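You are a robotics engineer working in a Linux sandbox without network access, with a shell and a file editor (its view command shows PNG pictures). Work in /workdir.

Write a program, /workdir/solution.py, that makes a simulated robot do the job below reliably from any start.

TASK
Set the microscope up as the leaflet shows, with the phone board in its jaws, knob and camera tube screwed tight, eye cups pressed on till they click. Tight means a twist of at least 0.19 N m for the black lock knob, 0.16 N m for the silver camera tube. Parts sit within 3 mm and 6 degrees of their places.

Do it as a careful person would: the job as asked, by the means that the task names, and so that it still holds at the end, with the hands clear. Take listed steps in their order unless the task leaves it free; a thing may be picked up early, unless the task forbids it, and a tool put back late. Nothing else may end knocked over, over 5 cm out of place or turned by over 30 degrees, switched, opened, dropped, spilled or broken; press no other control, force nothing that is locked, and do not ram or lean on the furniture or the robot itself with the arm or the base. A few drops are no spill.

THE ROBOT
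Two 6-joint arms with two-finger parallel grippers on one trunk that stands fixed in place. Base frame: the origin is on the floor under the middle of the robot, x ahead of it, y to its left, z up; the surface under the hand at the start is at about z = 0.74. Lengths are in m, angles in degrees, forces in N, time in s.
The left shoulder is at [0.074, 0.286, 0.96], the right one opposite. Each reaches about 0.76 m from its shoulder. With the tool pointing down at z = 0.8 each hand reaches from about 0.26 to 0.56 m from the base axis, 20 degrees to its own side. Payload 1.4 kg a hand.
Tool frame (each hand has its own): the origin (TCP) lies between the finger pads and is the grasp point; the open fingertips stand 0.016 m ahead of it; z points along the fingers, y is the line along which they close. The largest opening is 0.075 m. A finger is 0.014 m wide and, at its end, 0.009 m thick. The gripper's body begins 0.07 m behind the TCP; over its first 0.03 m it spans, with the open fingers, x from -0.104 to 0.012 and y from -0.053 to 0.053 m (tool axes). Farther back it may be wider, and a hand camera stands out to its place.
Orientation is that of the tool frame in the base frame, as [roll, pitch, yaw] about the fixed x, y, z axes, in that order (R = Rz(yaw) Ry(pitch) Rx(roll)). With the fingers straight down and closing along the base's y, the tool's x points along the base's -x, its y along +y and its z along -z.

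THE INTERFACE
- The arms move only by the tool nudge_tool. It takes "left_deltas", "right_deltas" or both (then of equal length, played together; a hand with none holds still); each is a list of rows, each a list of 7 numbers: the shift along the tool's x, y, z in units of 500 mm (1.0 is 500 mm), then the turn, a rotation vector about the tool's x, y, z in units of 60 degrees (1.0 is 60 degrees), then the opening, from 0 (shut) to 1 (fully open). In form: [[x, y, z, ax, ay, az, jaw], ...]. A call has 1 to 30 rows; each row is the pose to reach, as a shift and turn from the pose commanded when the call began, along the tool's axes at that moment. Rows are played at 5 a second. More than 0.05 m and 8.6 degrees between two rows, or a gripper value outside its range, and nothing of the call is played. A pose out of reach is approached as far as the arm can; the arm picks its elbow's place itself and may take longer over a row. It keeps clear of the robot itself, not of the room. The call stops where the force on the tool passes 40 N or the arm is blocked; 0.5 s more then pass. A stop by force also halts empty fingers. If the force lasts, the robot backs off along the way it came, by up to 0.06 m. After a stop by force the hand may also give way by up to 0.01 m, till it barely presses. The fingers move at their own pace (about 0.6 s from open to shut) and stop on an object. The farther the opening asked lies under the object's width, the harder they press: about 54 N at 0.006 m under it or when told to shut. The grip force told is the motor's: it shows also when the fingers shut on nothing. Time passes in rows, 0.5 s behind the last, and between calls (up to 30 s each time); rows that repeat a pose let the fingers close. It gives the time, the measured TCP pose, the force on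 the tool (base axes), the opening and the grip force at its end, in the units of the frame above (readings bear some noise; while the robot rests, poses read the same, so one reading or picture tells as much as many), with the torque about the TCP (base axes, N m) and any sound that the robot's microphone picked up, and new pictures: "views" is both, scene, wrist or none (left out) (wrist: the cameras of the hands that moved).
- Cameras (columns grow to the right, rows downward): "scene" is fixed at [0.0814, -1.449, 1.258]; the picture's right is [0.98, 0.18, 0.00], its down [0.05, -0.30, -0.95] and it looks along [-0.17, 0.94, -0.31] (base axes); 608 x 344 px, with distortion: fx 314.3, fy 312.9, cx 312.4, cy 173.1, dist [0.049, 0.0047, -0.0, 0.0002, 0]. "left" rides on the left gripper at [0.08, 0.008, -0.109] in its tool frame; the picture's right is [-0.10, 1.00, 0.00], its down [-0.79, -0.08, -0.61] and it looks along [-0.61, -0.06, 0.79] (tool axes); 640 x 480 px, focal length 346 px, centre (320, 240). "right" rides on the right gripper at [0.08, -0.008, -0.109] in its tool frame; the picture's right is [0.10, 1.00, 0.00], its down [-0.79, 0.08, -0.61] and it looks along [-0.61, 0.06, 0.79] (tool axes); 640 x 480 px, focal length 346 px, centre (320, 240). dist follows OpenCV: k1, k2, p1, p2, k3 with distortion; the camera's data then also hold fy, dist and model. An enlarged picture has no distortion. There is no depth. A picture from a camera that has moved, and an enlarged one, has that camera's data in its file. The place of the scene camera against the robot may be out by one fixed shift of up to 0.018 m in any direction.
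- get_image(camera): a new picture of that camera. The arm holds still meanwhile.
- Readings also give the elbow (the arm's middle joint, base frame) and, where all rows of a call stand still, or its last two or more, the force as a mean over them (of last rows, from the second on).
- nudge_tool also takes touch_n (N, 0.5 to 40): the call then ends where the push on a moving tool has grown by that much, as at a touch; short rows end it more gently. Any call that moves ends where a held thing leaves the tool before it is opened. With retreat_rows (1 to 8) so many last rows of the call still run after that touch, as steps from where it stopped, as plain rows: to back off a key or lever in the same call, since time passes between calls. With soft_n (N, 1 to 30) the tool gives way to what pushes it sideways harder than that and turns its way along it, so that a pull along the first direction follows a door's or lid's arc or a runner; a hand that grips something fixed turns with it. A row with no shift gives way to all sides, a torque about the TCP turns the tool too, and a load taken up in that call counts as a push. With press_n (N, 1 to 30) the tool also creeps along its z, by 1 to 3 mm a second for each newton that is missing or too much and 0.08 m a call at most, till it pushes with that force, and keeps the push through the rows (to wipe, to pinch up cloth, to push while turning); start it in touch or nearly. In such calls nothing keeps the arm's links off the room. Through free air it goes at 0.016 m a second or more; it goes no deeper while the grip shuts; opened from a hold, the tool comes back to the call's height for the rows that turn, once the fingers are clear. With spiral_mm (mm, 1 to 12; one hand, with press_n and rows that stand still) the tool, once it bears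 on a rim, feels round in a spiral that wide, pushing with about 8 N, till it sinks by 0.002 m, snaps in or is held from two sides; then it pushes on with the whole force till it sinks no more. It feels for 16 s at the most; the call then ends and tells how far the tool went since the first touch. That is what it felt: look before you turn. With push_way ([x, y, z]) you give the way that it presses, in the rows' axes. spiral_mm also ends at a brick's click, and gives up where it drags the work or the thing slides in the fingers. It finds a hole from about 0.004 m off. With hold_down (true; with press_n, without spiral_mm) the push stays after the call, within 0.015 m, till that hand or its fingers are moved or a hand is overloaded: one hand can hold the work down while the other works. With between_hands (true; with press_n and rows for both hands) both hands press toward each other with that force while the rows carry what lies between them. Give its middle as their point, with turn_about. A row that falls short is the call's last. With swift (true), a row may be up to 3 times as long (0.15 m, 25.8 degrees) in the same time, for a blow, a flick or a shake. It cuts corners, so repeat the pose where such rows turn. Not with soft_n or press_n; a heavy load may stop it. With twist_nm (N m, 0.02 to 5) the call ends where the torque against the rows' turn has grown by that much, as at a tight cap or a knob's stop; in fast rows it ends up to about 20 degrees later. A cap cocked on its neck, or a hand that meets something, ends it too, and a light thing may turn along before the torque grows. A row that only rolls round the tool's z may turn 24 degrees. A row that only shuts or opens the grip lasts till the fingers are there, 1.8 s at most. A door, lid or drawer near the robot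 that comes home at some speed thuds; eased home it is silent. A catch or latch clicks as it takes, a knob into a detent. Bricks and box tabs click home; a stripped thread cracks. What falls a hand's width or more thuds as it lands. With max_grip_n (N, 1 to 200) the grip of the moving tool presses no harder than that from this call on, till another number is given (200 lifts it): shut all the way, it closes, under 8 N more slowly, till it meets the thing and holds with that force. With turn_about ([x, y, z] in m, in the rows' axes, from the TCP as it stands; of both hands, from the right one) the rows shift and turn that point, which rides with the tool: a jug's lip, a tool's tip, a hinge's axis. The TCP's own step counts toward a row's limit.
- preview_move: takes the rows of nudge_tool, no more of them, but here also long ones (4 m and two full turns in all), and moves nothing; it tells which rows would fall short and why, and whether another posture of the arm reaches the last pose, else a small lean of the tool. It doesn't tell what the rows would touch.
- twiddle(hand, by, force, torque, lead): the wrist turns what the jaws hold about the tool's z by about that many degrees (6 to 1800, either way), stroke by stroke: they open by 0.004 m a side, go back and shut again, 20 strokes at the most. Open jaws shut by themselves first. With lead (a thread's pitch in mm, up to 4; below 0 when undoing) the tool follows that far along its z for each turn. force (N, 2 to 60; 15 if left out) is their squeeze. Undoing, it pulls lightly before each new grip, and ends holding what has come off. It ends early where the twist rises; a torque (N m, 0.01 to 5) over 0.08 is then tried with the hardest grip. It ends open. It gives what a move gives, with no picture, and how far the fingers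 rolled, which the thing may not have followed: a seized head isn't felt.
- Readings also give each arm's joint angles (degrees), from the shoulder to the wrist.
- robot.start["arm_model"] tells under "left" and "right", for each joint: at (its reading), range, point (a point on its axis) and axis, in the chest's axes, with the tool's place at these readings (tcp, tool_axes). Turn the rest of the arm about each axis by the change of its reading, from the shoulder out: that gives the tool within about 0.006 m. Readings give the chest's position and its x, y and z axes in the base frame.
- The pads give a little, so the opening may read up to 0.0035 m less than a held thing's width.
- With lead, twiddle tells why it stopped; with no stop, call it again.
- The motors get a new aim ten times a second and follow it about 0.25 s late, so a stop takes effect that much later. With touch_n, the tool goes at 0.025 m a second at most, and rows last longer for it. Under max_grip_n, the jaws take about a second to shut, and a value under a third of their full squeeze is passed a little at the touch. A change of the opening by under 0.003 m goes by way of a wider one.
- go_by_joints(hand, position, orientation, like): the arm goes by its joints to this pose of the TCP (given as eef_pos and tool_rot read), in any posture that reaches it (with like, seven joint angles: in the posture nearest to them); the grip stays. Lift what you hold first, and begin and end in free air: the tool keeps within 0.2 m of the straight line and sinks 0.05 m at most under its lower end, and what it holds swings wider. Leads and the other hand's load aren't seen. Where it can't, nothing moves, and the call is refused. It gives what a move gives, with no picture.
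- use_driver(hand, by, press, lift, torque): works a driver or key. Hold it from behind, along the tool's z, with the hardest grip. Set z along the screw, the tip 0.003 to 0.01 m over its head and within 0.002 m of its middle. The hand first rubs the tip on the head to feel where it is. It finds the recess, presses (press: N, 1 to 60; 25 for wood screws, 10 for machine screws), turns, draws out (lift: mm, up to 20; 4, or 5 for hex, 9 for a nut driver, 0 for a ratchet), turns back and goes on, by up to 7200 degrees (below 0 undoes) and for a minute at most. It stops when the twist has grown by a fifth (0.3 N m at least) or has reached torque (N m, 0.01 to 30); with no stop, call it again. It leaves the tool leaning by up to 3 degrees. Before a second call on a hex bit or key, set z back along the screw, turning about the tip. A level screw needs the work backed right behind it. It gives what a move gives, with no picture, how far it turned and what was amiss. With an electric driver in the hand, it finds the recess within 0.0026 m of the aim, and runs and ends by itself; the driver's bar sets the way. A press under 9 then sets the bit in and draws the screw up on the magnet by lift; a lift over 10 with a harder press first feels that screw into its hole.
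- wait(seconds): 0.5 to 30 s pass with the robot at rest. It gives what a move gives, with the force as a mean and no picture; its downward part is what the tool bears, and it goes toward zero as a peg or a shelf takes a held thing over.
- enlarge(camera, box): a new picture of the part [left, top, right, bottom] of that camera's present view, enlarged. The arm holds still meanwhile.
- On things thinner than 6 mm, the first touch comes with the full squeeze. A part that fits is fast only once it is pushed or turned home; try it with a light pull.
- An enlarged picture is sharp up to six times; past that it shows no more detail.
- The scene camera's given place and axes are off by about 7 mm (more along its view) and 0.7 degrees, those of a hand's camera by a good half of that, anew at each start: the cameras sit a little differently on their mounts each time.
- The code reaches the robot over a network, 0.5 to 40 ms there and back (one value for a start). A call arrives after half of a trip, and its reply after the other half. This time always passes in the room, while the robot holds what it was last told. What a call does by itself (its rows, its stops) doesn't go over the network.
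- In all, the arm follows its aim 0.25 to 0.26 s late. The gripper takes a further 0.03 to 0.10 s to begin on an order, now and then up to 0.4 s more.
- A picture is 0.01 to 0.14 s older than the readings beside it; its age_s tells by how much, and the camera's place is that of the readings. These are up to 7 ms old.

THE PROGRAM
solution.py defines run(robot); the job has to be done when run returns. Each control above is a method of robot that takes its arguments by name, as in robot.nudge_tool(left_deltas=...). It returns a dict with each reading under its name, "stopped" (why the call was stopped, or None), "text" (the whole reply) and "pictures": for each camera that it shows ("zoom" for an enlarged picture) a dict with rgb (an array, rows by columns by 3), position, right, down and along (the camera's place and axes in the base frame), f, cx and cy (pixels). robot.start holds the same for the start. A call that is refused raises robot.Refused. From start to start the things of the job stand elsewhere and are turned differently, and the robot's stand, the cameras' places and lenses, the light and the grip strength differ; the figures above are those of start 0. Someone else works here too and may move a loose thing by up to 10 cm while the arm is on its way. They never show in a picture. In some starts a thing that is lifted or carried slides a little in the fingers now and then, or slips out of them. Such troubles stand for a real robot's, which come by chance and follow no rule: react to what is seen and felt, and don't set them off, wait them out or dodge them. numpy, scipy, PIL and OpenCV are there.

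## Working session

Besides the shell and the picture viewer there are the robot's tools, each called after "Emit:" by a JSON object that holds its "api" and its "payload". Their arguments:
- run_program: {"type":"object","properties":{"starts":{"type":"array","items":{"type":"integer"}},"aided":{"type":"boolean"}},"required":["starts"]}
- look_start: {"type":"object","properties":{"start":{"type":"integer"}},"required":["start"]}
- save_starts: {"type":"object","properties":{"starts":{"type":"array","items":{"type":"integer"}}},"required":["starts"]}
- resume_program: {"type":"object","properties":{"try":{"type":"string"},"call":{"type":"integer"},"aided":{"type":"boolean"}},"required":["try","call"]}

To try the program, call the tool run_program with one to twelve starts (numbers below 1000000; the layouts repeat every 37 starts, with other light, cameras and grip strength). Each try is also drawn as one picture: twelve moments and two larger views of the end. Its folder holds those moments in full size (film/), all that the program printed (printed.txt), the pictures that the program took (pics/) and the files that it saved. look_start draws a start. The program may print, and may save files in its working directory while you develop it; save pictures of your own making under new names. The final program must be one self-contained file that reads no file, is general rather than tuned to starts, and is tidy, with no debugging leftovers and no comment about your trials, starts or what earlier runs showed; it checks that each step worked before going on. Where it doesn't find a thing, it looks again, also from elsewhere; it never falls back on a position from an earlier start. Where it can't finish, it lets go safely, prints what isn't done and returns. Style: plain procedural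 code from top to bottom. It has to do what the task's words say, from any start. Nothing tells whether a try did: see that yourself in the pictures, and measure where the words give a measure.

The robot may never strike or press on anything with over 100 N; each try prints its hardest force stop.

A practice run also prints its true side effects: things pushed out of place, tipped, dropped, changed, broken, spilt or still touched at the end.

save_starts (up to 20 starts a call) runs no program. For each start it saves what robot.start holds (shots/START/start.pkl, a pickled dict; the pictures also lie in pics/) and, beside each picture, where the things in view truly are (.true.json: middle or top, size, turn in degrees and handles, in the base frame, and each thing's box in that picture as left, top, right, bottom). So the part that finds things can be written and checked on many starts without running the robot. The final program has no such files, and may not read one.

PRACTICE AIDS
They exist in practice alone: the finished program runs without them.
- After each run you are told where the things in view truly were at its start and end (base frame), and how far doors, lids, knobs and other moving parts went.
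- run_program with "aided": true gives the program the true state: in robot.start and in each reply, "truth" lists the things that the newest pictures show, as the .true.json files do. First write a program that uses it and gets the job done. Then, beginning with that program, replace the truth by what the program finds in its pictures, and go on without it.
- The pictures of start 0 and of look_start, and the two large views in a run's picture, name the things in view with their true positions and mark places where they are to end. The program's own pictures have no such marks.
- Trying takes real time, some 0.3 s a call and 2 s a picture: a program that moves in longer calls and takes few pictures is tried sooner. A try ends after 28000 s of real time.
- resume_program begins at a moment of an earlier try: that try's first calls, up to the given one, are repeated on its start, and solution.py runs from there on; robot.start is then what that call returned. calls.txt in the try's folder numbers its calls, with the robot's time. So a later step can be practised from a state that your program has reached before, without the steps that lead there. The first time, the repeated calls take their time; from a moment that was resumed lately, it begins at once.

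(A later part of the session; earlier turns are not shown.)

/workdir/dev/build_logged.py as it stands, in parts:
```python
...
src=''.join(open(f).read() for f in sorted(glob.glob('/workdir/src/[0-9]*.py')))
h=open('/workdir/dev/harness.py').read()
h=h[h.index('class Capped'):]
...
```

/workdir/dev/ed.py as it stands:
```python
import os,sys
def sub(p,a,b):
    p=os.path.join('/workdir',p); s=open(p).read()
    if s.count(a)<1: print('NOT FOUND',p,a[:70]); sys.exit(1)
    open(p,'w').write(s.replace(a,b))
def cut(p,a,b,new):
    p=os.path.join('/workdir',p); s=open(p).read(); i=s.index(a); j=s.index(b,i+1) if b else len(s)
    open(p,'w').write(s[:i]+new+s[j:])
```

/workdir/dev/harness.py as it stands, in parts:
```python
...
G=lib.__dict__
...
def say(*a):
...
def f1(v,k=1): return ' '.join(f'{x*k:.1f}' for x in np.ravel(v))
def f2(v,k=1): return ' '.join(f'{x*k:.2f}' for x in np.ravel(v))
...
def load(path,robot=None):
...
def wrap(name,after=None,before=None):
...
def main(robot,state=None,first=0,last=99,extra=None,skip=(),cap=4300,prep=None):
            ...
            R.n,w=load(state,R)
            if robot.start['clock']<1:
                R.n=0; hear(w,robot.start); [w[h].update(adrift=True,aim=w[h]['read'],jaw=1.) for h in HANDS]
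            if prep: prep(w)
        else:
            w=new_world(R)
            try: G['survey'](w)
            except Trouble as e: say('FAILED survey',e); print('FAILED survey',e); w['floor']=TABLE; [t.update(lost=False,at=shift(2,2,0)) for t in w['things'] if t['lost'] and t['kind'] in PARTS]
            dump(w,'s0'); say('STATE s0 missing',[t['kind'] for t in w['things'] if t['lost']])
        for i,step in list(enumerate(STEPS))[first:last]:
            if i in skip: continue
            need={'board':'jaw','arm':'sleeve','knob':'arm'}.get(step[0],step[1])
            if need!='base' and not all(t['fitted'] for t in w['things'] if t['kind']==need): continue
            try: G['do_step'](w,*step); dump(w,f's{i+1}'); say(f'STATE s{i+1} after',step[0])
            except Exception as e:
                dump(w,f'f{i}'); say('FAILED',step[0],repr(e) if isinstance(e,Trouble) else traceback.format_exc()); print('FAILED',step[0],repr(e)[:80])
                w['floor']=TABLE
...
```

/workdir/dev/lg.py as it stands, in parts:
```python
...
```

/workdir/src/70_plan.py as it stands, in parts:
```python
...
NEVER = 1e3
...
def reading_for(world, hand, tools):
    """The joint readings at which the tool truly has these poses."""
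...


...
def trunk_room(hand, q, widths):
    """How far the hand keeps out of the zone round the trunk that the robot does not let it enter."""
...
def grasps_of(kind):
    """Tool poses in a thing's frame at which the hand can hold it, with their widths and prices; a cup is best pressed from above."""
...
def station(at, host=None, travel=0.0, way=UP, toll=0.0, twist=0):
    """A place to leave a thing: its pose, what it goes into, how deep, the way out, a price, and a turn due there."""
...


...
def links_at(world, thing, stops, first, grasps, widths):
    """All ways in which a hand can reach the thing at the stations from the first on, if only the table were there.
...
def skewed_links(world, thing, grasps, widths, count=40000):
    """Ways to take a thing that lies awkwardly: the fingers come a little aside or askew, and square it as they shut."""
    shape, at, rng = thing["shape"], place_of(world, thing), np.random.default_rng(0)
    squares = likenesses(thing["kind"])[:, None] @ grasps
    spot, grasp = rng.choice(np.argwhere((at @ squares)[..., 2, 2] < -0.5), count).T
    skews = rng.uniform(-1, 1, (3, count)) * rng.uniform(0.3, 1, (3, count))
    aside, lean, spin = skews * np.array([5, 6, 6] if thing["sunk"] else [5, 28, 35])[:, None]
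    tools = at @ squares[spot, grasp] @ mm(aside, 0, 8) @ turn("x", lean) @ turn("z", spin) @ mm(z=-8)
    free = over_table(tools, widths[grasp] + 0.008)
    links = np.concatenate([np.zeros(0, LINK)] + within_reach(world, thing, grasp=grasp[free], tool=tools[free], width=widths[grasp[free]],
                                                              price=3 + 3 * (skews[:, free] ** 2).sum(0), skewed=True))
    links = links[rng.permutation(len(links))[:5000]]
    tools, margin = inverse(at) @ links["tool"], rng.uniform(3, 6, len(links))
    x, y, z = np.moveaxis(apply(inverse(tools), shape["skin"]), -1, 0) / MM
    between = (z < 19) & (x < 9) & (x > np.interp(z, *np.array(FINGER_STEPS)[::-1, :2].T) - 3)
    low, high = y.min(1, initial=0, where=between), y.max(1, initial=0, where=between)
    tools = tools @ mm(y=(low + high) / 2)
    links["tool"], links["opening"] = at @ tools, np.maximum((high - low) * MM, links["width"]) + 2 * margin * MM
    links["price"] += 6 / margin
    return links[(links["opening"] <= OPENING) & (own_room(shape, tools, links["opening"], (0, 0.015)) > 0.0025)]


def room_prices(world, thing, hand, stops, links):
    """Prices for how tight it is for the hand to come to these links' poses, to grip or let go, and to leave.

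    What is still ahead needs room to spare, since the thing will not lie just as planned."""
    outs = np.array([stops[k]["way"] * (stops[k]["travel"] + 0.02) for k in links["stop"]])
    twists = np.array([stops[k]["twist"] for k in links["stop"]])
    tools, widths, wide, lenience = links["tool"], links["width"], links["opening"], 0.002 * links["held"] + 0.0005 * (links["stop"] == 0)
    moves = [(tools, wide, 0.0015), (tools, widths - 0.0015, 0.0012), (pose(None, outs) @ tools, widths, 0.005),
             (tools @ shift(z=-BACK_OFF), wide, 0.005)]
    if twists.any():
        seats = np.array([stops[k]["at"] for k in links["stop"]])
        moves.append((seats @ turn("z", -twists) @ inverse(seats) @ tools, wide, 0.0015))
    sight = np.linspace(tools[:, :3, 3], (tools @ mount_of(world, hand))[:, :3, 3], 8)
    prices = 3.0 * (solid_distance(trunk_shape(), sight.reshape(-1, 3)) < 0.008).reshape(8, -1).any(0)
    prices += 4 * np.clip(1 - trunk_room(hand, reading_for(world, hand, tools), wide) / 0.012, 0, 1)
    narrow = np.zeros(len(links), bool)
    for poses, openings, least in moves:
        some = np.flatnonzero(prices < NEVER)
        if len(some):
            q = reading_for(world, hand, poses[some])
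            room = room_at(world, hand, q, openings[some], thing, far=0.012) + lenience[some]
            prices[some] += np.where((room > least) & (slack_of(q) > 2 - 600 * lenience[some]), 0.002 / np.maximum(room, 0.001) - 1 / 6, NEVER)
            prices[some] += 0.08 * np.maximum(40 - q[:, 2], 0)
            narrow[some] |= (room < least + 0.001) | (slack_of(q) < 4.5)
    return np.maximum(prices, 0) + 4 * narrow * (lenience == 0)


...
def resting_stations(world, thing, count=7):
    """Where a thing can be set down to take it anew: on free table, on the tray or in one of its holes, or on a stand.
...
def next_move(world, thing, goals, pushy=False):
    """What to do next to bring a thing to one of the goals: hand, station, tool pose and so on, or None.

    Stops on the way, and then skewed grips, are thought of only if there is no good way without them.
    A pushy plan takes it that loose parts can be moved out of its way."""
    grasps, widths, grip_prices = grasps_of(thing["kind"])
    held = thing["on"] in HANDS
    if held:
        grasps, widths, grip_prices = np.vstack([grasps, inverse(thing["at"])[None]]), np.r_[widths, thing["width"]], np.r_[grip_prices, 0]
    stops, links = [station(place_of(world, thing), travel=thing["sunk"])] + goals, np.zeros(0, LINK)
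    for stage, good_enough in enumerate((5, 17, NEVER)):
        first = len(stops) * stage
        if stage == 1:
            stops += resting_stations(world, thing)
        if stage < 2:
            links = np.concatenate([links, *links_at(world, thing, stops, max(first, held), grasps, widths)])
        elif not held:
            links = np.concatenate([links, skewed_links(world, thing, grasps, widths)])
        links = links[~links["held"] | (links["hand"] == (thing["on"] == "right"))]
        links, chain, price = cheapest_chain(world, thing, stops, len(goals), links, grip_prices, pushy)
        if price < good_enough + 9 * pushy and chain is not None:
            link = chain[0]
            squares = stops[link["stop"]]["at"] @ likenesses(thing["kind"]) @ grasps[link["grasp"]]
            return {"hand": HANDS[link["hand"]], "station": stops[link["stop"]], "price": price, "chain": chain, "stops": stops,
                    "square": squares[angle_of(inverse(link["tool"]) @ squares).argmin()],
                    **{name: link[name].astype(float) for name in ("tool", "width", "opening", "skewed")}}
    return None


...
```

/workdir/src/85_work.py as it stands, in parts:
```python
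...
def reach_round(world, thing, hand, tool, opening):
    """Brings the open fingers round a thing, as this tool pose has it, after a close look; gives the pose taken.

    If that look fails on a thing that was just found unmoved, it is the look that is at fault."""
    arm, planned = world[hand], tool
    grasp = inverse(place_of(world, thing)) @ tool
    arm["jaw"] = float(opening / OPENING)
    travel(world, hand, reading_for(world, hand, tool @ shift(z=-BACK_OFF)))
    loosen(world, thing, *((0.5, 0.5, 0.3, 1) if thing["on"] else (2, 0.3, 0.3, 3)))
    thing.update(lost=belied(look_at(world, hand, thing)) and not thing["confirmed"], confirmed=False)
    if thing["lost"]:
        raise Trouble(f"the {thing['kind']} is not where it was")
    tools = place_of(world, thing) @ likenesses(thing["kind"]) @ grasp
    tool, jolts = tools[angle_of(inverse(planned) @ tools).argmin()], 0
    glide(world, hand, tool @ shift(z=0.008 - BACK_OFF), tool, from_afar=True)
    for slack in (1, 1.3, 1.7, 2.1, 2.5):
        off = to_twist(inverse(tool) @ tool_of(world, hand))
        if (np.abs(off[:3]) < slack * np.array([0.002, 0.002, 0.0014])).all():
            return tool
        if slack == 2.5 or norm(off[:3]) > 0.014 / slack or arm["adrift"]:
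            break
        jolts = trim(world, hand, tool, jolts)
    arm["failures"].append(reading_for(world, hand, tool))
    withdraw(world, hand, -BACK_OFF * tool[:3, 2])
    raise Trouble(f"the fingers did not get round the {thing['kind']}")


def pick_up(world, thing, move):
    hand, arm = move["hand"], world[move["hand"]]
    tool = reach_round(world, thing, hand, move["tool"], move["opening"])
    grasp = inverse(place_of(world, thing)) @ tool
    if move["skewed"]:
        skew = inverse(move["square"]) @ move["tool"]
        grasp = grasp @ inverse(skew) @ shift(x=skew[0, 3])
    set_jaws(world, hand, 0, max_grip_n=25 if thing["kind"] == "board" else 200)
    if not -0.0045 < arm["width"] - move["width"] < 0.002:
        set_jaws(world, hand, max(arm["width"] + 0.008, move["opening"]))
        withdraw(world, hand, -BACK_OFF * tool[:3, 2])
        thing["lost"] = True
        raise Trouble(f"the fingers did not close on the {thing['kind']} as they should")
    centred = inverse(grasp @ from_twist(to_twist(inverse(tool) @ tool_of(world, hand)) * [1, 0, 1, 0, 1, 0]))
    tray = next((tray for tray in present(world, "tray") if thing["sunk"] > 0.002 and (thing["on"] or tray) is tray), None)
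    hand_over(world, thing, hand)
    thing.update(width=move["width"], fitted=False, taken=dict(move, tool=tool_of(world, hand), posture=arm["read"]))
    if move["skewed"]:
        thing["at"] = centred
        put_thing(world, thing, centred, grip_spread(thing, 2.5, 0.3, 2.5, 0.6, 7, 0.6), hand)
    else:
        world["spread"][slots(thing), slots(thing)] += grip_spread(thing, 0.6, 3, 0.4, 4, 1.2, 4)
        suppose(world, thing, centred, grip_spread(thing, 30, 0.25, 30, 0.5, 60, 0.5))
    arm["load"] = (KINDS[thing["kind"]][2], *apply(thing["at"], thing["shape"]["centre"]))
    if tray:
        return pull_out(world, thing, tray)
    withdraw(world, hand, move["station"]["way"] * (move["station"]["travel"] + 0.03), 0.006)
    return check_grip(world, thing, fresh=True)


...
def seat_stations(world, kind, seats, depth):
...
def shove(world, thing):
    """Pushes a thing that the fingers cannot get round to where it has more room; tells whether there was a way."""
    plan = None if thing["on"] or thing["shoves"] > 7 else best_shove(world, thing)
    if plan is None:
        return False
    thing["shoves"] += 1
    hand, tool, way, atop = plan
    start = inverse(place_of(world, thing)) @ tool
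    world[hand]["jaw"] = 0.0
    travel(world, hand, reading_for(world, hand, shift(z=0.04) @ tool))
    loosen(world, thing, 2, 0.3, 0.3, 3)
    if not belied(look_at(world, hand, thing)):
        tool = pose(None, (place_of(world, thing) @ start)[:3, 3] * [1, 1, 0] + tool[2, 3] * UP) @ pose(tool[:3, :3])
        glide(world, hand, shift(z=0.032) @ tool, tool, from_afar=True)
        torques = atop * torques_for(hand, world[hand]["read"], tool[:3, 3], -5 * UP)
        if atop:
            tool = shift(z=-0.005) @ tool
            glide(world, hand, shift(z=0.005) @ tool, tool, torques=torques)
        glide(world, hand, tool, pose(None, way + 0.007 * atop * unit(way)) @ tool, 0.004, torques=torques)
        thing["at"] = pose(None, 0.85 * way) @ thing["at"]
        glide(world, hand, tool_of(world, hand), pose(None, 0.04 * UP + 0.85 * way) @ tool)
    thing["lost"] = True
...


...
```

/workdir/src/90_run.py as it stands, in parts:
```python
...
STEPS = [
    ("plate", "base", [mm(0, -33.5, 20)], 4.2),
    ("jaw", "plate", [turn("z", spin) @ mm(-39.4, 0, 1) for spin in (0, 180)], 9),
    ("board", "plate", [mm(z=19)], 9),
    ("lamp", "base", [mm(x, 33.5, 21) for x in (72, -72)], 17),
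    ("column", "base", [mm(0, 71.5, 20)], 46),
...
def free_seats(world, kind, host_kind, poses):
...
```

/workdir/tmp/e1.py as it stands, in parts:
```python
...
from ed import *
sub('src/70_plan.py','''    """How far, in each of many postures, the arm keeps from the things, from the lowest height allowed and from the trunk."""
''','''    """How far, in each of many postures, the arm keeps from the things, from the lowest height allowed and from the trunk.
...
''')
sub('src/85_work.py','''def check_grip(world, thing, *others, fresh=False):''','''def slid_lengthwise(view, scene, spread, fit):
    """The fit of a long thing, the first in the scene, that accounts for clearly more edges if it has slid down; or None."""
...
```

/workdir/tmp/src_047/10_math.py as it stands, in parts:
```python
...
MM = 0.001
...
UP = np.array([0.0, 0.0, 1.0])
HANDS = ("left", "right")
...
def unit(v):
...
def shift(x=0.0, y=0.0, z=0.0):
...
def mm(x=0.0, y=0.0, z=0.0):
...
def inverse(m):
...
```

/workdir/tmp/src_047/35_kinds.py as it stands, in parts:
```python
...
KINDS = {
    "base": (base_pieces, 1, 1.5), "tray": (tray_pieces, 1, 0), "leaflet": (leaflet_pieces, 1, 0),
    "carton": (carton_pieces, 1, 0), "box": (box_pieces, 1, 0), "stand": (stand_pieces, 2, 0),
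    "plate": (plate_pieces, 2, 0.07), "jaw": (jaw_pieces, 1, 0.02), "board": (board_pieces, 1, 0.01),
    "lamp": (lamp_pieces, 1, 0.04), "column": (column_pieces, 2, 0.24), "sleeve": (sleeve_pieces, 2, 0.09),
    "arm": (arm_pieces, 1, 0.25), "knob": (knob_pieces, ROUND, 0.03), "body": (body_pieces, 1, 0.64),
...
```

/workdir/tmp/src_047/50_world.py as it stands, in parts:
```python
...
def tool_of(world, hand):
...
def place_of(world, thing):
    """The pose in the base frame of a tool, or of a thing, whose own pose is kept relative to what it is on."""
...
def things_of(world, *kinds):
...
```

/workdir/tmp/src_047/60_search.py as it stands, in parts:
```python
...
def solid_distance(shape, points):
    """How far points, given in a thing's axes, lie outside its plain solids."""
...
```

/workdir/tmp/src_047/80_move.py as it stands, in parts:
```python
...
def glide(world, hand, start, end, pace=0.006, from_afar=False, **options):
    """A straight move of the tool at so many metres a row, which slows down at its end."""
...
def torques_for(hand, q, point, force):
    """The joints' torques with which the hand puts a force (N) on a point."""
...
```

View /workdir/tmp/a.png

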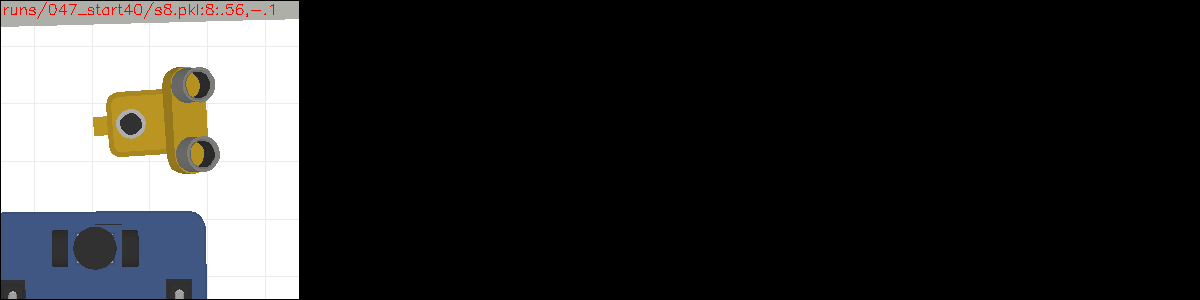

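```bash
cd /workdir; python - <<'E'
import sys; sys.path.insert(0,'dev')
from ed import *
sub('src/70_plan.py','''    """Ways to take a thing that lies awkwardly: the fingers come a little aside or askew, and square it as they shut."""''',
'''    """Ways to take a thing that lies awkwardly: the fingers come a little aside or askew, and square it as they shut.

    A heavy thing resists that."""''')
sub('src/70_plan.py','''    links["price"] += 6 / margin
''','''    links["price"] += 6 / margin + 30 * (KINDS[thing["kind"]][2] > 0.5)
''')
sub('src/85_work.py','''    if not -0.0045 < arm["width"] - move["width"] < 0.002:
''','''    if not -0.0045 < arm["width"] - move["width"] < 0.002:
        arm["failures"].append(arm["read"])
''')
E
python dev/sim.py -v -s8 runs/047_start40/s8.pkl 2>&1 | tail -8;  python dev/sim.py -v -s4 runs/047_start40/s4.pkl 2>&1 | tail -12
```

```text
 MOVE body (right, 38.0, 583.8 -103.6, tilt, 25, rest, 0) 3.7s
skew 11.2
 MOVE body (right, 0.8, goal, tilt, 23, rest, 0) 0.2s
40/s8.pkl 5s rows 112 calls 12: body [skew 11.2]
 MOVE sleeve (right, 6.3, 560.6 -208.9, tilt, 7, rest, 0) 0.7s
 MOVE knob (right, 1.4, 478.0 -219.0, tilt, 22, rest, 0) 0.9s
 MOVE body (right, 37.9, 582.3 -103.3, tilt, 25, rest, 0) 2.7s
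ASIDE body
 MOVE body (right, 38.1, 582.3 -103.3, tilt, 31, rest, 0) 1.4s
skew 11.1
 MOVE body (right, 1.3, goal, tilt, 30, rest, 0) 0.1s
 MOVE column (left, 1.4, 559.1 428.2, tilt, 38, rest, 0) 0.2s
 MOVE column (left, 0.4, goal, tilt, 36, rest, 0) 0.1s
40/s4.pkl 9s rows 294 calls 22: column+1 9s [ASIDE body, skew 11.1]
```

```bash
cd /workdir; python dev/lg.py 047_start36 | awk '/STATE s3 /{f=1} /STATE s4 /{f=0} f' | grep -E "MOVE|PRINT|FOUND|SOUND|RELEASE|SHOVE|ASIDE|STOP|FAR" | cut -c1-120 | head -60
```

```text
190 MOVE lamp (left, (29.95), 598.2 29.6 rest 89, tilt, 38, 25.5 72.1 46.0 23.9 75.3 -19.5)
190 MOVE lamp (left, (28.2), 439.6 465.3 rest 90, tilt, 7, -17.4 48.6 86.0 36.3 88.2 -41.1)
200 MOVE lamp (left, (26.4), 415.1 477.7 rest 90, tilt, 8, -19.1 42.3 98.3 35.9 83.7 -78.9) | grip (0.63, slid, 0.3)
206 MOVE lamp (left, (23.33), 415.4 479.5 rest 90, tilt, 0, -28.2 42.0 99.2 36.5 91.6 92.7)
213 MOVE lamp (left, (21.49), 407.3 172.7 rest 90, tilt, 1, 21.8 35.8 104.3 37.0 89.9 -37.1) | grip (0.43, slid, 1.5) | 
220 MOVE lamp (left, (13.92), 408.5 172.1 rest 89, tilt, 52, -0.7 22.4 146.0 -23.1 46.9 -46.5)
226 MOVE lamp (left, (10.3), 523.7 245.6 rest 0, tilt, 38, -10.3 61.8 66.7 57.6 53.5 78.0) | grip (0.64, slid, 1.0)
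237 MOVE lamp (left, (5.64), 524.0 245.8 rest 3, tilt, 41, 8.5 32.7 118.3 -14.5 96.2 7.8)
244 MOVE lamp (left, (5.23), 524.7 245.0 rest 0, tilt, 37, -0.9 53.6 71.0 55.1 53.9 -91.0) | grip (0.48, slid, 1.8) | gr
257 MOVE lamp (left, (0.48), 525.1 244.4 rest 1, tilt, 2, 1.2 52.3 73.7 51.5 89.1 92.0)
264 MOVE lamp (left, (0.1), goal, tilt, 0, 39.6 53.6 66.6 57.0 90.5 49.2) | grip (0.39, slid, 2.3) | grip (0.39, slid, 2
272 MOVE lamp (right, (0.48), 388.3 -6.3 rest 2, tilt, 5, 39.5 51.2 71.0 53.4 92.6 36.0)
282 MOVE lamp (right, (0.07), goal, tilt, 7, 22.3 36.5 97.1 38.7 91.8 17.6) | grip (0.41, slid, 2.1) | grip (0.43, slid,
291 MOVE lamp (left, (30.1), 598.1 29.8 rest 89, tilt, 38, 25.6 72.1 45.8 24.2 75.6 -19.5)
300 MOVE lamp (left, (26.97), 415.1 477.7 rest 90, tilt, 38, -32.6 43.8 99.0 37.2 53.0 -92.9) | grip (0.56, slid, 0.4) |
307 MOVE lamp (left, (23.45), 416.8 477.0 rest 90, tilt, 0, -27.8 41.8 99.5 36.4 91.5 92.0)
314 MOVE lamp (left, (21.72), 408.0 172.6 rest 90, tilt, 1, 21.8 36.0 104.4 37.0 90.3 -37.4) | grip (0.42, slid, 3.3) | 
327 FOUND lamp 400.2 213.6 770.0 tilt 91
327 MOVE lamp (left, (18.75), 410.3 172.0 rest 90, tilt, 54, 0.2 22.9 150.5 -37.2 52.5 -35.2)
333 PRINT Trying again: the fingers did not close on the lamp as they should.
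339 FOUND lamp 430.7 209.5 782.5 tilt 90
339 MOVE lamp (left, (17.55), 444.8 169.9 rest 88, tilt, 2, 21.5 43.5 91.2 44.0 92.3 -47.6)
341 PRINT Trying again: the lamp is not where it was.
347 FOUND lamp 429.5 209.6 782.5 tilt 89
347 MOVE lamp (left, (17.54), 443.7 170.3 rest 89, tilt, 1, 21.1 43.2 91.5 44.0 91.2 -48.9)
353 MOVE lamp (left, (15.81), 418.4 178.8 rest 90, tilt, 0, 20.9 38.0 100.7 39.0 90.8 -38.5) | grip (0.28, slid, 2.1) | 
355 PRINT Trying again: the tray is not where it was.
361 MOVE lamp None
361 RELEASE
361 PUT ASIDE lamp
361 MOVE lamp (left, (0.18), goal, tilt, 0, -27.4 44.9 94.0 38.9 91.2 63.3) | grip (0.29, slid, 1.1) | grip (0.18, slid,
376 FOUND lamp 413.2 438.2 749.0 tilt 91
376 MOVE lamp None
376 MOVE lamp None
376 MOVE lamp (left, (39.19), 426.5 478.8 rest 91, tilt, 46, -5.9 38.1 114.7 15.4 137.2 81.0)
376 PUT ASIDE column
376 MOVE column (left, (1.42), 620.1 178.3 rest 0, tilt, 53, 19.8 44.0 83.1 5.2 122.1 28.9)
383 MOVE column (left, (0.74), goal, tilt, 52, 56.6 60.4 52.9 11.4 87.7 -0.7) | grip (0.66, slid, 0.3) | grip (0.58, sli
389 PUT ASIDE eyepiece
389 MOVE eyepiece (left, (0.27), 438.9 245.3 rest 0, tilt, 0, 2.7 38.9 97.8 41.1 91.0 66.7)
391 PRINT Trying again: the eyepiece is not where it was.
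397 FOUND eyepiece 476.8 229.7 770.8 tilt 0
397 MOVE lamp (left, (14.11), 427.4 480.4 rest 90, tilt, 46, -6.3 38.1 114.3 15.6 136.7 80.4)
403 MOVE lamp (left, (10.79), 551.6 64.0 rest 0, tilt, 44, 9.5 68.8 57.5 45.9 46.2 99.2) | grip (0.55, slid, 0.7) | grip
422 MOVE lamp (left, (5.62), 559.5 62.9 rest 6, tilt, 29, 27.7 54.7 69.4 25.8 100.2 20.8)
428 MOVE lamp (left, (6.24), 568.9 223.8 rest 0, tilt, 23, 6.2 65.9 44.6 66.1 68.3 -87.5) | grip (0.54, slid, 0.4) | gri
448 MOVE lamp (left, (5.65), 571.1 223.5 rest 2, tilt, 2, 3.5 66.7 46.1 63.7 89.1 89.4)
451 PRINT Trying again: the lamp is not where it was.
453 MOVE lamp (left, (1.98), 574.1 222.3 rest 5, tilt, 2, 4.7 69.1 40.2 68.0 92.8 90.4)
461 MOVE lamp (left, (0.08), goal, tilt, 7, 41.3 48.2 75.5 48.8 96.3 51.0) | grip (0.36, slid, 1.0) | grip (0.35, slid, 
```

```bash
cd /workdir; cat > tmp/b40b.py <<'E'
import sys; sys.path.insert(0,'/workdir/dev')
from harness import *
from collections import Counter
w=load('runs/047_start40/s8.pkl')[1]; step=STEPS[8]; kind='body'
goals=seat_stations(w,kind,free_seats(w,*step[:3]),step[3]*MM); thing=things_of(w,kind)[0]
wrap('cheapest_chain',lambda r,*a:print('chain',len(r[0]),r[2]))
g,wd,gp=grasps_of(kind); stops=[station(place_of(w,thing),travel=thing['sunk'])]+goals+resting_stations(w,thing)
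print(len(stops))
L=np.concatenate(links_at(w,thing,stops,0,g,wd))
for h,hand in enumerate(HANDS):
    l=L[(L['stop']==0)&(L['hand']==h)]; p=room_prices(w,thing,hand,stops,l)
    for k in np.argsort(p+l['price'])[:6]:
        o=L[(L['stop']>0)&(L['hand']==h)&(L['grasp']==l['grasp'][k])]
        print(hand,f1([l['price'][k],p[k],gp[l['grasp'][k]]]),'tcp',f1(g[l['grasp'][k]][:3,3],1e3),'z',f2(g[l['grasp'][k]][:3,2]),'q',f1(reading_for(w,hand,l['tool'][k])),'onward',len(o),(room_prices(w,thing,hand,stops,o)<NEVER).sum() if len(o) else 0)
G['next_move'](w,thing,goals)
E
python tmp/b40b.py
```

```text
110Traceback (most recent call last):
  File "/workdir/tmp/b40b.py", line 11, in <module>
    l=L[(L['stop']==0)&(L['hand']==h)]; p=room_prices(w,thing,hand,stops,l)
                                          ~~~~~~~~~~~^^^^^^^^^^^^^^^^^^^^^^
  File "/workdir/src/70_plan.py", line 298, in room_prices
    moves = [(tools, wide, 0.0015), (tools, widths - 0.0015, 0.0012), (pose(None, outs) @ tools, widths, 0.005),
                                                                       ~~~~^^^^^^^^^^^^
  File "/workdir/src/10_math.py", line 38, in pose
    m[..., :3, 3] = place
    ~^^^^^^^^^^^^
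ValueError: could not broadcast input array from shape (0,) into shape (3,)
```

```bash
cd /workdir; python - <<'E'
import sys; sys.path.insert(0,'dev')
from ed import *
sub('src/70_plan.py','''    links["price"] += 6 / margin + 30 * (KINDS[thing["kind"]][2] > 0.5)
''','''    links["price"] += 6 / margin
''')
sub('src/70_plan.py','''square it as they shut.

    A heavy thing resists that."""''','''square it as they shut."""''')
sub('src/70_plan.py','''        elif not held:
            links = np.concatenate([links, skewed''','''        elif not held and (KINDS[thing["kind"]][2] < 0.5 or thing["shoves"] > 4):
            links = np.concatenate([links, skewed''')
sub('src/70_plan.py','''    Stops on the way, and then skewed grips, are thought of only if there is no good way without them.
''','''    Stops on the way, and then skewed grips, are thought of only if there is no good way without them;
    a heavy thing does not square up in the fingers, so it is rather pushed.
''')
E
python dev/sim.py -v -s8 runs/047_start40/s8.pkl 2>&1 | tail -22; grep -h "skew" tmp/*.txt tmp/*.log 2>/dev/null | grep -o "body[^;]*skew[^]]*" | sort | uniq -c | head
```

```text
 MOVE body None 1.1s
 MOVE body None 0.2s
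SHOVE body 573.4 -86.6
 MOVE body (left, 11.2, 573.3 -86.4, tilt, 45, rest, 0) 0.5s
 MOVE body (left, 6.3, 409.3 477.7, tilt, 45, rest, 0) 0.3s
 MOVE body (left, 1.2, 408.4 478.1, tilt, 15, rest, 0) 0.2s
 MOVE body (left, 0.6, goal, tilt, 15, rest, 0) 0.1s
40/s8.pkl 10s rows 343 calls 23: body+1 10s [SHOVE body 573.4 -86.6]
```

```bash
cd /workdir; python - <<'E'
import sys; sys.path.insert(0,'dev')
from ed import *
sub('src/85_work.py','''        torques = atop * torques_for(hand, world[hand]["read"], tool[:3, 3], -5 * UP)
        if atop:
            tool = shift(z=-0.005) @ tool
            glide(world, hand, shift(z=0.005) @ tool, tool, torques=torques)
''','''        force = -5 * UP if atop else 6 * KINDS[thing["kind"]][2] * unit(way)
        torques = torques_for(hand, world[hand]["read"], tool[:3, 3], force)
        if atop:
            tool = shift(z=-0.005) @ tool
            glide(world, hand, shift(z=0.005) @ tool, tool, torques=torques)
''')
E
cat > tmp/c52.py <<'E'
import sys; sys.path.insert(0,'/workdir/dev')
from harness import *
for path,i in (('runs/047_start52/s4.pkl',4),('runs/047_start51/s1.pkl',1),('runs/047_start52/s4.pkl',10)):
    w=load(path)[1]; step=STEPS[i]; kind=step[0]
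    if i==10: goals=[s for s in resting_stations(w,things_of(w,kind)[0]) if s['host'] is None]
    else: goals=seat_stations(w,kind,free_seats(w,*step[:3]),step[3]*MM)
    thing=things_of(w,kind)[0]
    m=next_move(w,thing,goals); q=reading_for(w,m['hand'],m['tool'][None])
    print(kind,m['hand'],f1(m['price']),'skewed',m['skewed'],'room',f1(trunk_room(m['hand'],q,m['opening']),1e3),f1(q),'tcp',f1((inverse(place_of(w,thing))@m['tool'])[:3,3],1e3))
E
python tmp/c52.py; sed -i 's|prices += 4 \* np.clip(1 - trunk_room(hand, reading_for(world, hand, tools), wide) / 0.012, 0, 1)|prices += 12 * np.clip(1 - trunk_room(hand, reading_for(world, hand, tools), wide) / 0.015, 0, 1)|' src/70_plan.py; python tmp/c52.py
```

```text
column right 2.8 skewed 0.0 room 7.8 60.6 50.0 63.7 72.7 67.0 74.9 tcp 4.4 0.0 132.6
jaw right 23.2 skewed 1.0 room 11.4 58.3 37.8 105.1 39.0 92.3 40.9 tcp 16.3 2.2 20.1
camera left 0.4 skewed 0.0 room 46.0 43.4 30.6 114.9 37.5 82.7 62.7 tcp 0.6 0.3 46.0
column right 6.6 skewed 0.0 room 8.7 60.5 50.0 63.3 73.1 67.0 74.8 tcp 5.2 -0.0 134.5
jaw right 25.0 skewed 1.0 room 13.7 57.8 37.0 106.6 36.6 89.0 29.1 tcp 16.5 0.5 21.9
camera left 0.4 skewed 0.0 room 46.0 43.4 30.6 114.9 37.5 82.7 62.7 tcp 0.6 0.3 46.0
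```

```bash
cd /workdir; python - <<'E'
import sys; sys.path.insert(0,'dev')
from ed import *
sub('src/70_plan.py','''prices += 12 * np.clip(1 - trunk_room(hand, reading_for(world, hand, tools), wide) / 0.015, 0, 1)''','''prices += 7 * np.clip(1 - trunk_room(hand, reading_for(world, hand, tools), wide) / 0.014, 0, 1)''')
sub('src/85_work.py','''    If that look fails on a thing that was just found unmoved, it is the look that is at fault."""''',
'''    If that look fails on a thing that was just found unmoved, it is the look that is at fault.
    Near the trunk the robot may stop a little short, which will do if the pads still lie well on the thing."""''')
sub('src/85_work.py','''        if (np.abs(off[:3]) < slack * np.array([0.002, 0.002, 0.0014])).all():
            return tool
''','''        pads = (inverse(place_of(world, thing)) @ tool_of(world, hand) @ mm(z=8))[:3, 3]
        lenient = arm["adrift"] and not thing["on"] and solid_distance(thing["shape"], pads) < -0.007
        if (np.abs(off[:3]) < (np.array([0.008, 0.004, 0.01]) if lenient else slack * np.array([0.002, 0.002, 0.0014]))).all():
            return tool
''')
E
python dev/lg.py 047_start33 | awk '/STATE s1 /{f=1} /STATE s2 /{f=0} f' | grep -E "MOVE|PRINT|FOUND|SOUND|RELEASE|SHOVE|ASIDE|STOP|FAR" | cut -c1-120 | head -40
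```

```text
95 MOVE jaw (left, (6.17), 268.1 379.1 rest 0, tilt, 0, -25.2 18.9 138.8 18.3 92.1 35.3)
95 MOVE jaw (left, (6.1), 372.4 253.3 rest 0, tilt, 0, 2.2 28.2 123.8 24.1 91.4 87.3)
103 MOVE jaw (left, (5.48), 393.4 79.5 rest 0, tilt, 2, 32.1 48.1 81.4 47.6 89.8 31.4) | grip (0.82, slid, 0.5)
115 FOUND jaw 374.3 80.4 771.0 tilt 90
115 MOVE jaw (left, (15.01), 387.1 80.6 rest 89, tilt, 15, 40.5 33.0 106.8 24.3 99.9 16.4)
121 MOVE jaw (left, (6.64), 393.6 187.3 rest 43, tilt, 31, 3.3 47.6 94.8 50.0 64.0 58.8) | grip (0.15, slid, 8.6) | grip
127 MOVE jaw (right, (5.48), 395.6 192.1 rest 42, tilt, 35, 50.3 61.7 60.2 27.9 74.0 -22.6)
137 MOVE jaw (right, (4.61), 395.0 -522.4 rest 0, tilt, 7, -43.8 45.1 93.5 45.2 84.7 77.9) | grip (0.79, slid, 0.5)
150 FOUND jaw 406.2 -503.9 750.0 tilt 90
150 MOVE jaw (right, (10.26), 399.2 -514.5 rest 89, tilt, 14, -30.3 41.5 98.6 41.7 105.8 91.5)
156 MOVE jaw (right, (8.4), 390.3 -530.5 rest 43, tilt, 31, -52.0 55.9 83.4 54.7 61.9 67.2) | grip (0.77, slid, 0.5)
162 MOVE jaw (right, (5.44), 390.7 -534.3 rest 43, tilt, 2, -29.4 43.4 96.3 42.8 89.5 -86.7)
169 MOVE jaw (right, (4.77), 395.0 -522.4 rest 0, tilt, 46, -43.9 30.4 133.2 -18.8 62.1 -32.7) | grip (0.75, slid, 0.1)
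175 MOVE jaw (right, (1.31), 398.4 -522.6 rest 0, tilt, 0, -31.4 49.8 82.8 49.9 91.4 -29.0)
177 PRINT Trying again: the jaw is not where it was.
183 FOUND jaw 417.1 -525.4 750.0 tilt 88
183 MOVE jaw (left, (6.18), 268.2 378.9 rest 0, tilt, 0, -25.3 18.8 138.7 18.4 92.1 35.2)
183 MOVE jaw (right, (10.12), 402.7 -525.2 rest 88, tilt, 2, -30.5 53.8 76.5 50.4 90.6 -27.8)
191 MOVE jaw (left, (5.24), 393.6 79.2 rest 0, tilt, 0, 30.3 43.1 90.2 42.5 90.4 59.6) | grip (0.84, slid, 0.4)
197 MOVE jaw (right, (1.47), 395.6 81.0 rest 0, tilt, 0, 42.2 62.8 52.7 66.9 90.0 104.0)
206 MOVE jaw (right, (0.35), goal, tilt, 1, 25.0 48.9 79.3 53.5 91.3 36.8) | grip (0.67, slid, 1.2)
215 MOVE jaw (right, (10.73), 402.7 -525.4 rest 88, tilt, 2, -30.6 53.8 76.5 50.4 90.5 -27.9)
221 MOVE jaw (right, (9.04), 385.7 -522.4 rest 43, tilt, 46, -43.7 31.2 133.0 -19.8 61.9 -32.2) | grip (0.69, slid, 0.6)
227 MOVE jaw (right, (6.05), 389.5 -524.8 rest 42, tilt, 12, -29.6 64.1 60.0 69.1 96.8 -23.0)
229 PRINT Trying again: the jaw is not where it was.
235 FOUND jaw 406.9 -524.5 750.0 tilt 89
235 MOVE jaw (right, (10.16), 393.4 -524.1 rest 88, tilt, 6, -29.1 58.7 68.6 59.6 95.5 -25.5)
241 MOVE jaw (right, (8.97), 390.3 -514.3 rest 43, tilt, 39, -28.7 30.3 128.5 -10.6 111.6 26.4) | grip (0.79, slid, 0.5)
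247 MOVE jaw (right, (6.01), 389.4 -516.0 rest 42, tilt, 13, -39.1 64.8 58.5 71.3 86.5 20.8)
253 MOVE jaw (right, (4.91), 395.0 -522.4 rest 0, tilt, 30, -27.5 43.7 95.1 46.7 120.6 95.1) | grip (0.84, slid, 0.1)
265 FOUND jaw 384.5 -539.4 750.0 tilt 89
265 MOVE jaw (right, (7.57), 391.0 -527.6 rest 88, tilt, 36, -47.9 48.6 89.3 54.5 55.9 -108.7)
271 MOVE jaw (right, (5.92), 404.3 -522.4 rest 43, tilt, 9, -29.7 57.9 70.2 62.8 95.8 -27.8) | grip (0.78, slid, 1.6)
277 MOVE jaw (right, (2.47), 404.4 -522.2 rest 43, tilt, 51, -45.7 31.5 136.7 -27.1 58.0 -32.4)
283 MOVE jaw (right, (0.22), goal, tilt, 9, 21.1 58.2 60.1 56.9 95.6 32.8) | grip (0.74, slid, 0.6)
```

```bash
cd /workdir; python dev/lg.py 047_start49 163 262 | grep -v -E "look $" | cut -c1-200 | head -48
```

```text
163 look plate 0.92/0.6 [-0.1 -0.1 0.9 | -0.0 0.0 -0.1]
163 STATE s1 after plate
163 MOVE jaw (left, (3.45), 594.2 191.2 rest 0, tilt, 45, 19.4 53.2 84.3 12.9 123.3 47.3)
168 look jaw 0.79/0.4 [-0.1 -0.0 -0.0 | 0.0 -0.1 0.1]
169 follow 37.0 off(world) -1.3 0.2 -1.2 ang 0.3 F -5.7 2.2 1.5 | jaws 45.3 58.0
171 follow 30.0 off(world) -0.8 -1.1 -2.6 ang 0.1 F -0.5 0.2 -2.8 | grip (0.81, slid, 1.0)
172 look jaw 0.80/0.7 [-0.6 -0.1 -0.3 | 0.0 -0.1 0.0]
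172 MOVE jaw (left, (0.89), goal, tilt, 45, 40.7 70.2 44.6 34.8 122.5 46.7) | grip (0.69, slid, 0.6)
174 look base 0.94/1.6 ; plate 0.96/0.2 | line_up miss 0.36
181 follow 11.0 off(world) 3.1 -3.9 13.6 ang 1.4 F -1.1 0.7 5.1 | h 9.8
181 work_in
182 follow 0.0 off(world) -0.2 2.6 -7.4 ang 0.7 F -6.6 6.6 3.5 | h 1.6 1.6
183 follow 5.6 off(world) 0.6 1.0 7.3 ang 0.5 F 0.4 -2.2 5.7 | h 1.4 | jaws 57.3 0.2
185 follow 45.0 off(world) 0.7 0.4 -1.8 ang 0.4 F 5.7 -5.6 -1.5
186 look jaw 0.76/0.4 [-0.0 0.3 -0.0 | -0.1 -0.2 0.2]
186 MOVE jaw (left, (2.34), 417.5 392.6 rest 0, tilt, 30, -23.0 39.4 102.1 47.2 59.8 -98.6)
189 look jaw 0.49/2.7 [5.4 -0.5 0.6 | -0.0 0.2 0.3]
190 follow 37.0 off(world) 0.4 0.4 0.4 ang 0.4 F 0.5 0.3 1.9 | jaws 45.0 58.2
192 follow 30.0 off(world) -1.0 -0.3 -1.0 ang 0.1 F -0.7 -0.9 -2.9 | grip (0.68, slid, 5.1)
193 look jaw 0.65/1.5 [-3.0 -0.2 2.7 | -0.1 0.3 -0.0]
193 MOVE jaw (left, (1.09), goal, tilt, 31, 44.1 66.2 47.2 49.7 113.3 55.6) | grip (0.91, slid, 1.1)
195 look base 0.76/0.8 ; plate 0.93/0.9 | line_up miss 1.31
202 follow 11.0 off(world) 0.9 -0.6 10.5 ang 0.6 F -2.1 2.4 4.4 | h 6.5
202 work_in
203 follow 0.0 off(world) 0.6 2.1 -0.2 ang 0.4 F -7.2 6.6 4.8 | h 6.4 6.4
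204 follow 24.6 off(world) 0.2 -0.6 1.7 ang 0.4 F 5.4 -5.5 -0.2 | grip (0.91, slid, 1.2)
205 look base 0.77/1.2 ; plate 0.90/0.9 | line_up miss 1.94
212 follow 11.0 off(world) -0.3 -1.3 9.8 ang 0.3 F -2.8 1.6 4.9 | h 5.8
212 work_in
213 follow 0.0 off(world) -1.6 -0.4 0.9 ang 0.5 F 5.3 -5.2 2.6 | h 6.7 6.7
214 follow 24.2 off(world) -2.5 0.1 -6.6 ang 0.7 F 2.2 -2.6 -1.0 | line_up miss 0.39
219 follow 11.0 off(world) 1.6 -1.9 10.2 ang 0.5 F 2.5 -4.0 8.3 | h 6.2
219 work_in
220 follow 0.0 off(world) -1.7 -0.6 0.9 ang 0.3 F 4.9 -6.2 3.4 | h 7.1 7.1
221 follow 23.7 off(world) -0.7 -1.9 0.6 ang 0.4 F 6.7 -5.5 -0.1 | grip (0.87, slid, 1.3)
222 look base 0.76/1.2 ; plate 0.90/1.0 | line_up miss 0.73
227 follow 11.0 off(world) 1.0 -2.1 9.7 ang 0.7 F 2.3 -2.8 7.0 | h 5.7
227 work_in
228 follow 0.0 off(world) -3.7 1.1 0.1 ang 1.0 F -5.0 4.5 5.3 | h 5.8 5.8
229 follow 25.7 off(world) -1.5 -1.8 -2.7 ang 0.5 F 5.0 -5.1 -0.7 | line_up miss 0.86
236 follow 11.0 off(world) 1.2 -2.5 9.9 ang 0.7 F -0.9 -1.4 5.0 | h 6.0
236 work_in
237 follow 0.0 off(world) -1.5 1.4 -0.1 ang 0.5 F -5.3 5.4 4.3 | h 5.8 5.8
238 follow 25.3 off(world) -1.8 0.2 -4.9 ang 0.7 F 5.2 -5.2 -1.7 | grip (0.86, slid, 1.2)
239 look base 0.76/0.8 ; plate 0.91/0.5 | line_up miss 0.85
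245 follow 11.0 off(world) 0.7 -0.7 9.5 ang 0.5 F 2.4 -3.8 9.6 | h 5.6
245 work_in
246 follow 0.0 off(world) -2.7 0.5 1.0 ang 0.7 F 5.8 -5.8 2.6 | h 6.7 6.7
```

```bash
cd /workdir; python dev/lg.py 046_start30 380 470 | grep -E "MOVE|PRINT|FOUND|SOUND|RELEASE|SHOVE|ASIDE|STOP|FAR|guesses|SHORT" | cut -c1-140 | head -30; ls runs/046_start30/search*; sed -n 120,212p src/60_search.py
```

```text
415 guesses column 2 16 0.36/90 0.29/91 0.23/92 0.14/90 0.12/90
415 FOUND column 533.7 -25.7 752.0 tilt 90
421 guesses column 3 3 0.37/92 0.35*/91 0.34/89 0.31*/83 0.31*/89
427 guesses column 3 3 0.34*/89 0.30/92 0.28/90 0.26*/98 0.24/90
436 guesses column 3 3 0.53*/97 0.51*/80 0.47/92 0.46/88 0.46/92
436 FOUND column 180.8 116.2 770.9 tilt 97
436 MOVE column None
436 MOVE column None
436 SHOVE column (left, -0.0 -110.0 0.0, , 29)
437 SHORT r as the arm can: row 22 (row 22: the arm would meet the robots body; short by 0.01 m and 7.0 degrees)
437 FAR -3.1 6.6 2.5 -4.0 1.3 16.7 None
450 guesses column 3 3 0.41/89 0.37*/86 0.29*/90 0.29/87 0.28/88
450 FOUND column 187.4 39.8 752.0 tilt 89
450 MOVE column None
450 MOVE column None
450 SHOVE column None
450 PRINT Trying again: no way was found to bring the column to its place.
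450 MOVE column None
450 MOVE column None
450 SHOVE column None
450 PRINT Trying again: no way was found to bring the column to its place.
450 MOVE column None
450 MOVE column None
450 SHOVE column None
450 PRINT Trying again: no way was found to bring the column to its place.
450 MOVE column None
450 MOVE column None
450 SHOVE column None
runs/046_start30/search164.pkl
runs/046_start30/search373.pkl
runs/046_start30/search379.pkl
runs/046_start30/search415.pkl
runs/046_start30/search421.pkl
runs/046_start30/search427.pkl
runs/046_start30/search436.pkl
runs/046_start30/search450.pkl
runs/046_start30/search53.pkl
runs/046_start30/search62.pkl
runs/046_start30/search68.pkl
runs/046_start30/search77.pkl
runs/046_start30/search83.pkl
runs/046_start30/search98.pkl
            edges, colours, seen = rate(view, kind, poses[some], fine)
            total[some] += edges * colours * seen ** 2
            weight[some] += seen ** 2
    return total / (weight + 0.1)


def floor_at(world, places):
    """The height of the table, or of the tray or the base on it, under these places."""
    floor = np.full(len(places), TABLE)
    for thing in present(world, "tray", "base"):
        _, _, half, _, high = thing["shape"]["solids"][0]
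        floor[(np.abs(apply(inverse(thing["at"]), places)[:, :2]) < half).all(1)] = TABLE + high
    return floor


def table_room(world, points):
    """How far points are beyond the table's near edge."""
    return points[..., 0] - world["edge"][0] - world["edge"][1] * points[..., 1]


def likely_places(views, kind, region, step):
    """The places on a grid near which some picture shows the thing's main colour beside an edge."""
    shape = shape_of(kind)
    places = np.stack(np.meshgrid(*(np.arange(low, high, step) for low, high in region), [TABLE + 0.015]), -1).reshape(-1, 3)
    worth = view_worth(views, places, 0.01)
    worth *= worth >= np.sort(worth, 0)[-min(2, len(views))]
    likely = np.zeros(len(places), bool)
    size = np.ones((min(int(shape["radius"] * 700), 90) + 3,) * 2, np.uint8)
    for view, good in zip(views, worth > 0):
        if good.any():
            near = np.minimum(cv2.dilate(view["paints"][shape["main"]] * ~view["known"], None), view["edges"][5].max(0))
            spots = half_pixels(view, *apply(inverse(view["camera"]), places[good]).T)
            likely[good] |= cv2.dilate(cv2.blur(near, (3, 3)), size).take(spots) > 130
    return places[likely]


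def distinct(kind, poses, scores, count, apart):
    """The best poses that differ from each other by so many metres at some corner."""
    shape = shape_of(kind)
    marks = shape["middle"] + np.vstack([np.zeros(3), np.eye(3) * shape["radius"] * 0.6])
    order = np.argsort(-scores)[:4000]
    alike = likenesses(kind)
    marks = marks[[0, 3]] if len(alike) > 2 else marks
    spots, kept = apply(poses[order], marks), []
    while len(order) and len(kept) < count:
        kept.append(order[0])
        others = (norm(spots[:, None] - apply(poses[order[0]] @ alike[:2], marks)).max(2) > apart).all(1)
        order, spots = order[others], spots[others]
    return poses[kept], scores[kept]


def leaning_candidates(world, views, kind, poses):
    """Poses near these at which a thing seems to lie if it may lean on something."""
    shape, rng = shape_of(kind), world["dice"]
    for size in (1, 1, 0.6, 0.35) if len(poses) else ():
        pivots = pose(None, apply(poses, shape["middle"]))
        turns = Rotation.from_rotvec(rng.normal(0, 0.2 * size, (250 * len(poses), 3))).as_matrix()
        nudges = pose(turns, rng.normal(0, size * np.array([0.002, 0.002, 0.004]), (len(turns), 3))).reshape(250, -1, 4, 4)
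        tried = (pivots @ nudges @ inverse(pivots) @ poses).reshape(-1, 4, 4)
        tried = np.concatenate([poses, tried[(tried[:, 2, :3] @ shape["skin"].T + tried[:, 2, 3:] > TABLE - 0.002).all(1)]])
        poses = distinct(kind, tried, rate_all(views, kind, tried, True, 3), 6, 0.25 * shape["radius"] + 0.003)[0]
    return [at for at in poses[:3] if unclaimed(world, kind, at)]


def candidates(world, views, kind, region, rests, count, spread=3):
    """The poses in a region at which a thing of this kind most seems to lie."""
    shape = shape_of(kind)
    step = 0.004 + 0.07 * shape["radius"]
    places = likely_places(views, kind, region, step)
    places = places[table_room(world, places) > 0]
    places[:, 2] = floor_at(world, places) if shape["radius"] < 0.1 else TABLE
    found, ratings = [np.zeros((0, 4, 4))], [np.zeros(0)]
    for rest in rests if len(places) else ():
        alike = KINDS[kind][1] if abs(rest[2, 2]) > 0.999 else 1
        gap = min(np.degrees(1.6 * step / shape["radius"]), 24)
        spins = turn("z", np.array([-90.0]) if kind in BYSTANDERS else np.arange(0, 360 / alike, gap if alike <= 2 else 360))
        poses = (shift(*places.T)[:, None] @ (spins @ rest)).reshape(-1, 4, 4)
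        poses = distinct(kind, poses, rate_all(views, kind, poses, False, min(spread, 2)), 40, 2 * step)[0]
        nudges = np.stack(np.meshgrid(*[np.linspace(-0.9, 0.9, 5)] * 2, np.linspace(-0.8, 0.8, 5 if alike <= 2 else 1)), -1).reshape(-1, 3)
        pivots = pose(None, apply(poses, shape["middle"]))[:, None]
        poses = (pivots @ shift(*nudges.T[:2] * step) @ turn("z", nudges[:, 2] * gap) @ inverse(pivots) @ poses[:, None]).reshape(-1, 4, 4)
        found.append(poses)
    for tray in present(world, "tray"):
        found += [tray["at"] @ mm(*at, foot) @ turn("z", np.arange(4) * 90.0) for kinds, at, _, foot in TRAY_HOLES if kind in kinds]
    poses = np.concatenate(found)
    if not len(poses):
        return []
    poses, ratings = distinct(kind, poses, rate_all(views, kind, poses, True, spread), 3 * count, 0.25 * shape["radius"] + 0.003)
    free = [k for k, at in enumerate(poses) if unclaimed(world, kind, at)][:count]
    return [poses[k] for k in free if ratings[k] > max(0.15, 0.6 * ratings[free[0]])]


def colour_match(view, shape, at):
```

```bash
cd /workdir; python dev/sim.py -s8,9 runs/047_start40/s8.pkl 2>&1 | tail -3; python - <<'E'
import sys; sys.path.insert(0,'dev')
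from ed import *
sub('dev/harness.py',"""say('STATE s0 missing',[t['kind'] for t in w['things'] if t['lost']])""","""say('STATE s0 missing',[t['kind'] for t in w['things'] if t['lost']])""")
from harness import *
w=load('runs/047_start52/s4.pkl')[1]; t=things_of(w,'column')[0]
print(solid_distance(t['shape'],np.array([.004,0,.129])) < -0.007)
E
cp -r src tmp/src_048; python dev/build_logged.py "cap=5400"; python -c "import ast;ast.parse(open('solution.py').read())"
```

```text
40/s8.pkl 12s rows 707 calls 52: body+1 9s [SHOVE body 573.4 -86.6]
True
```

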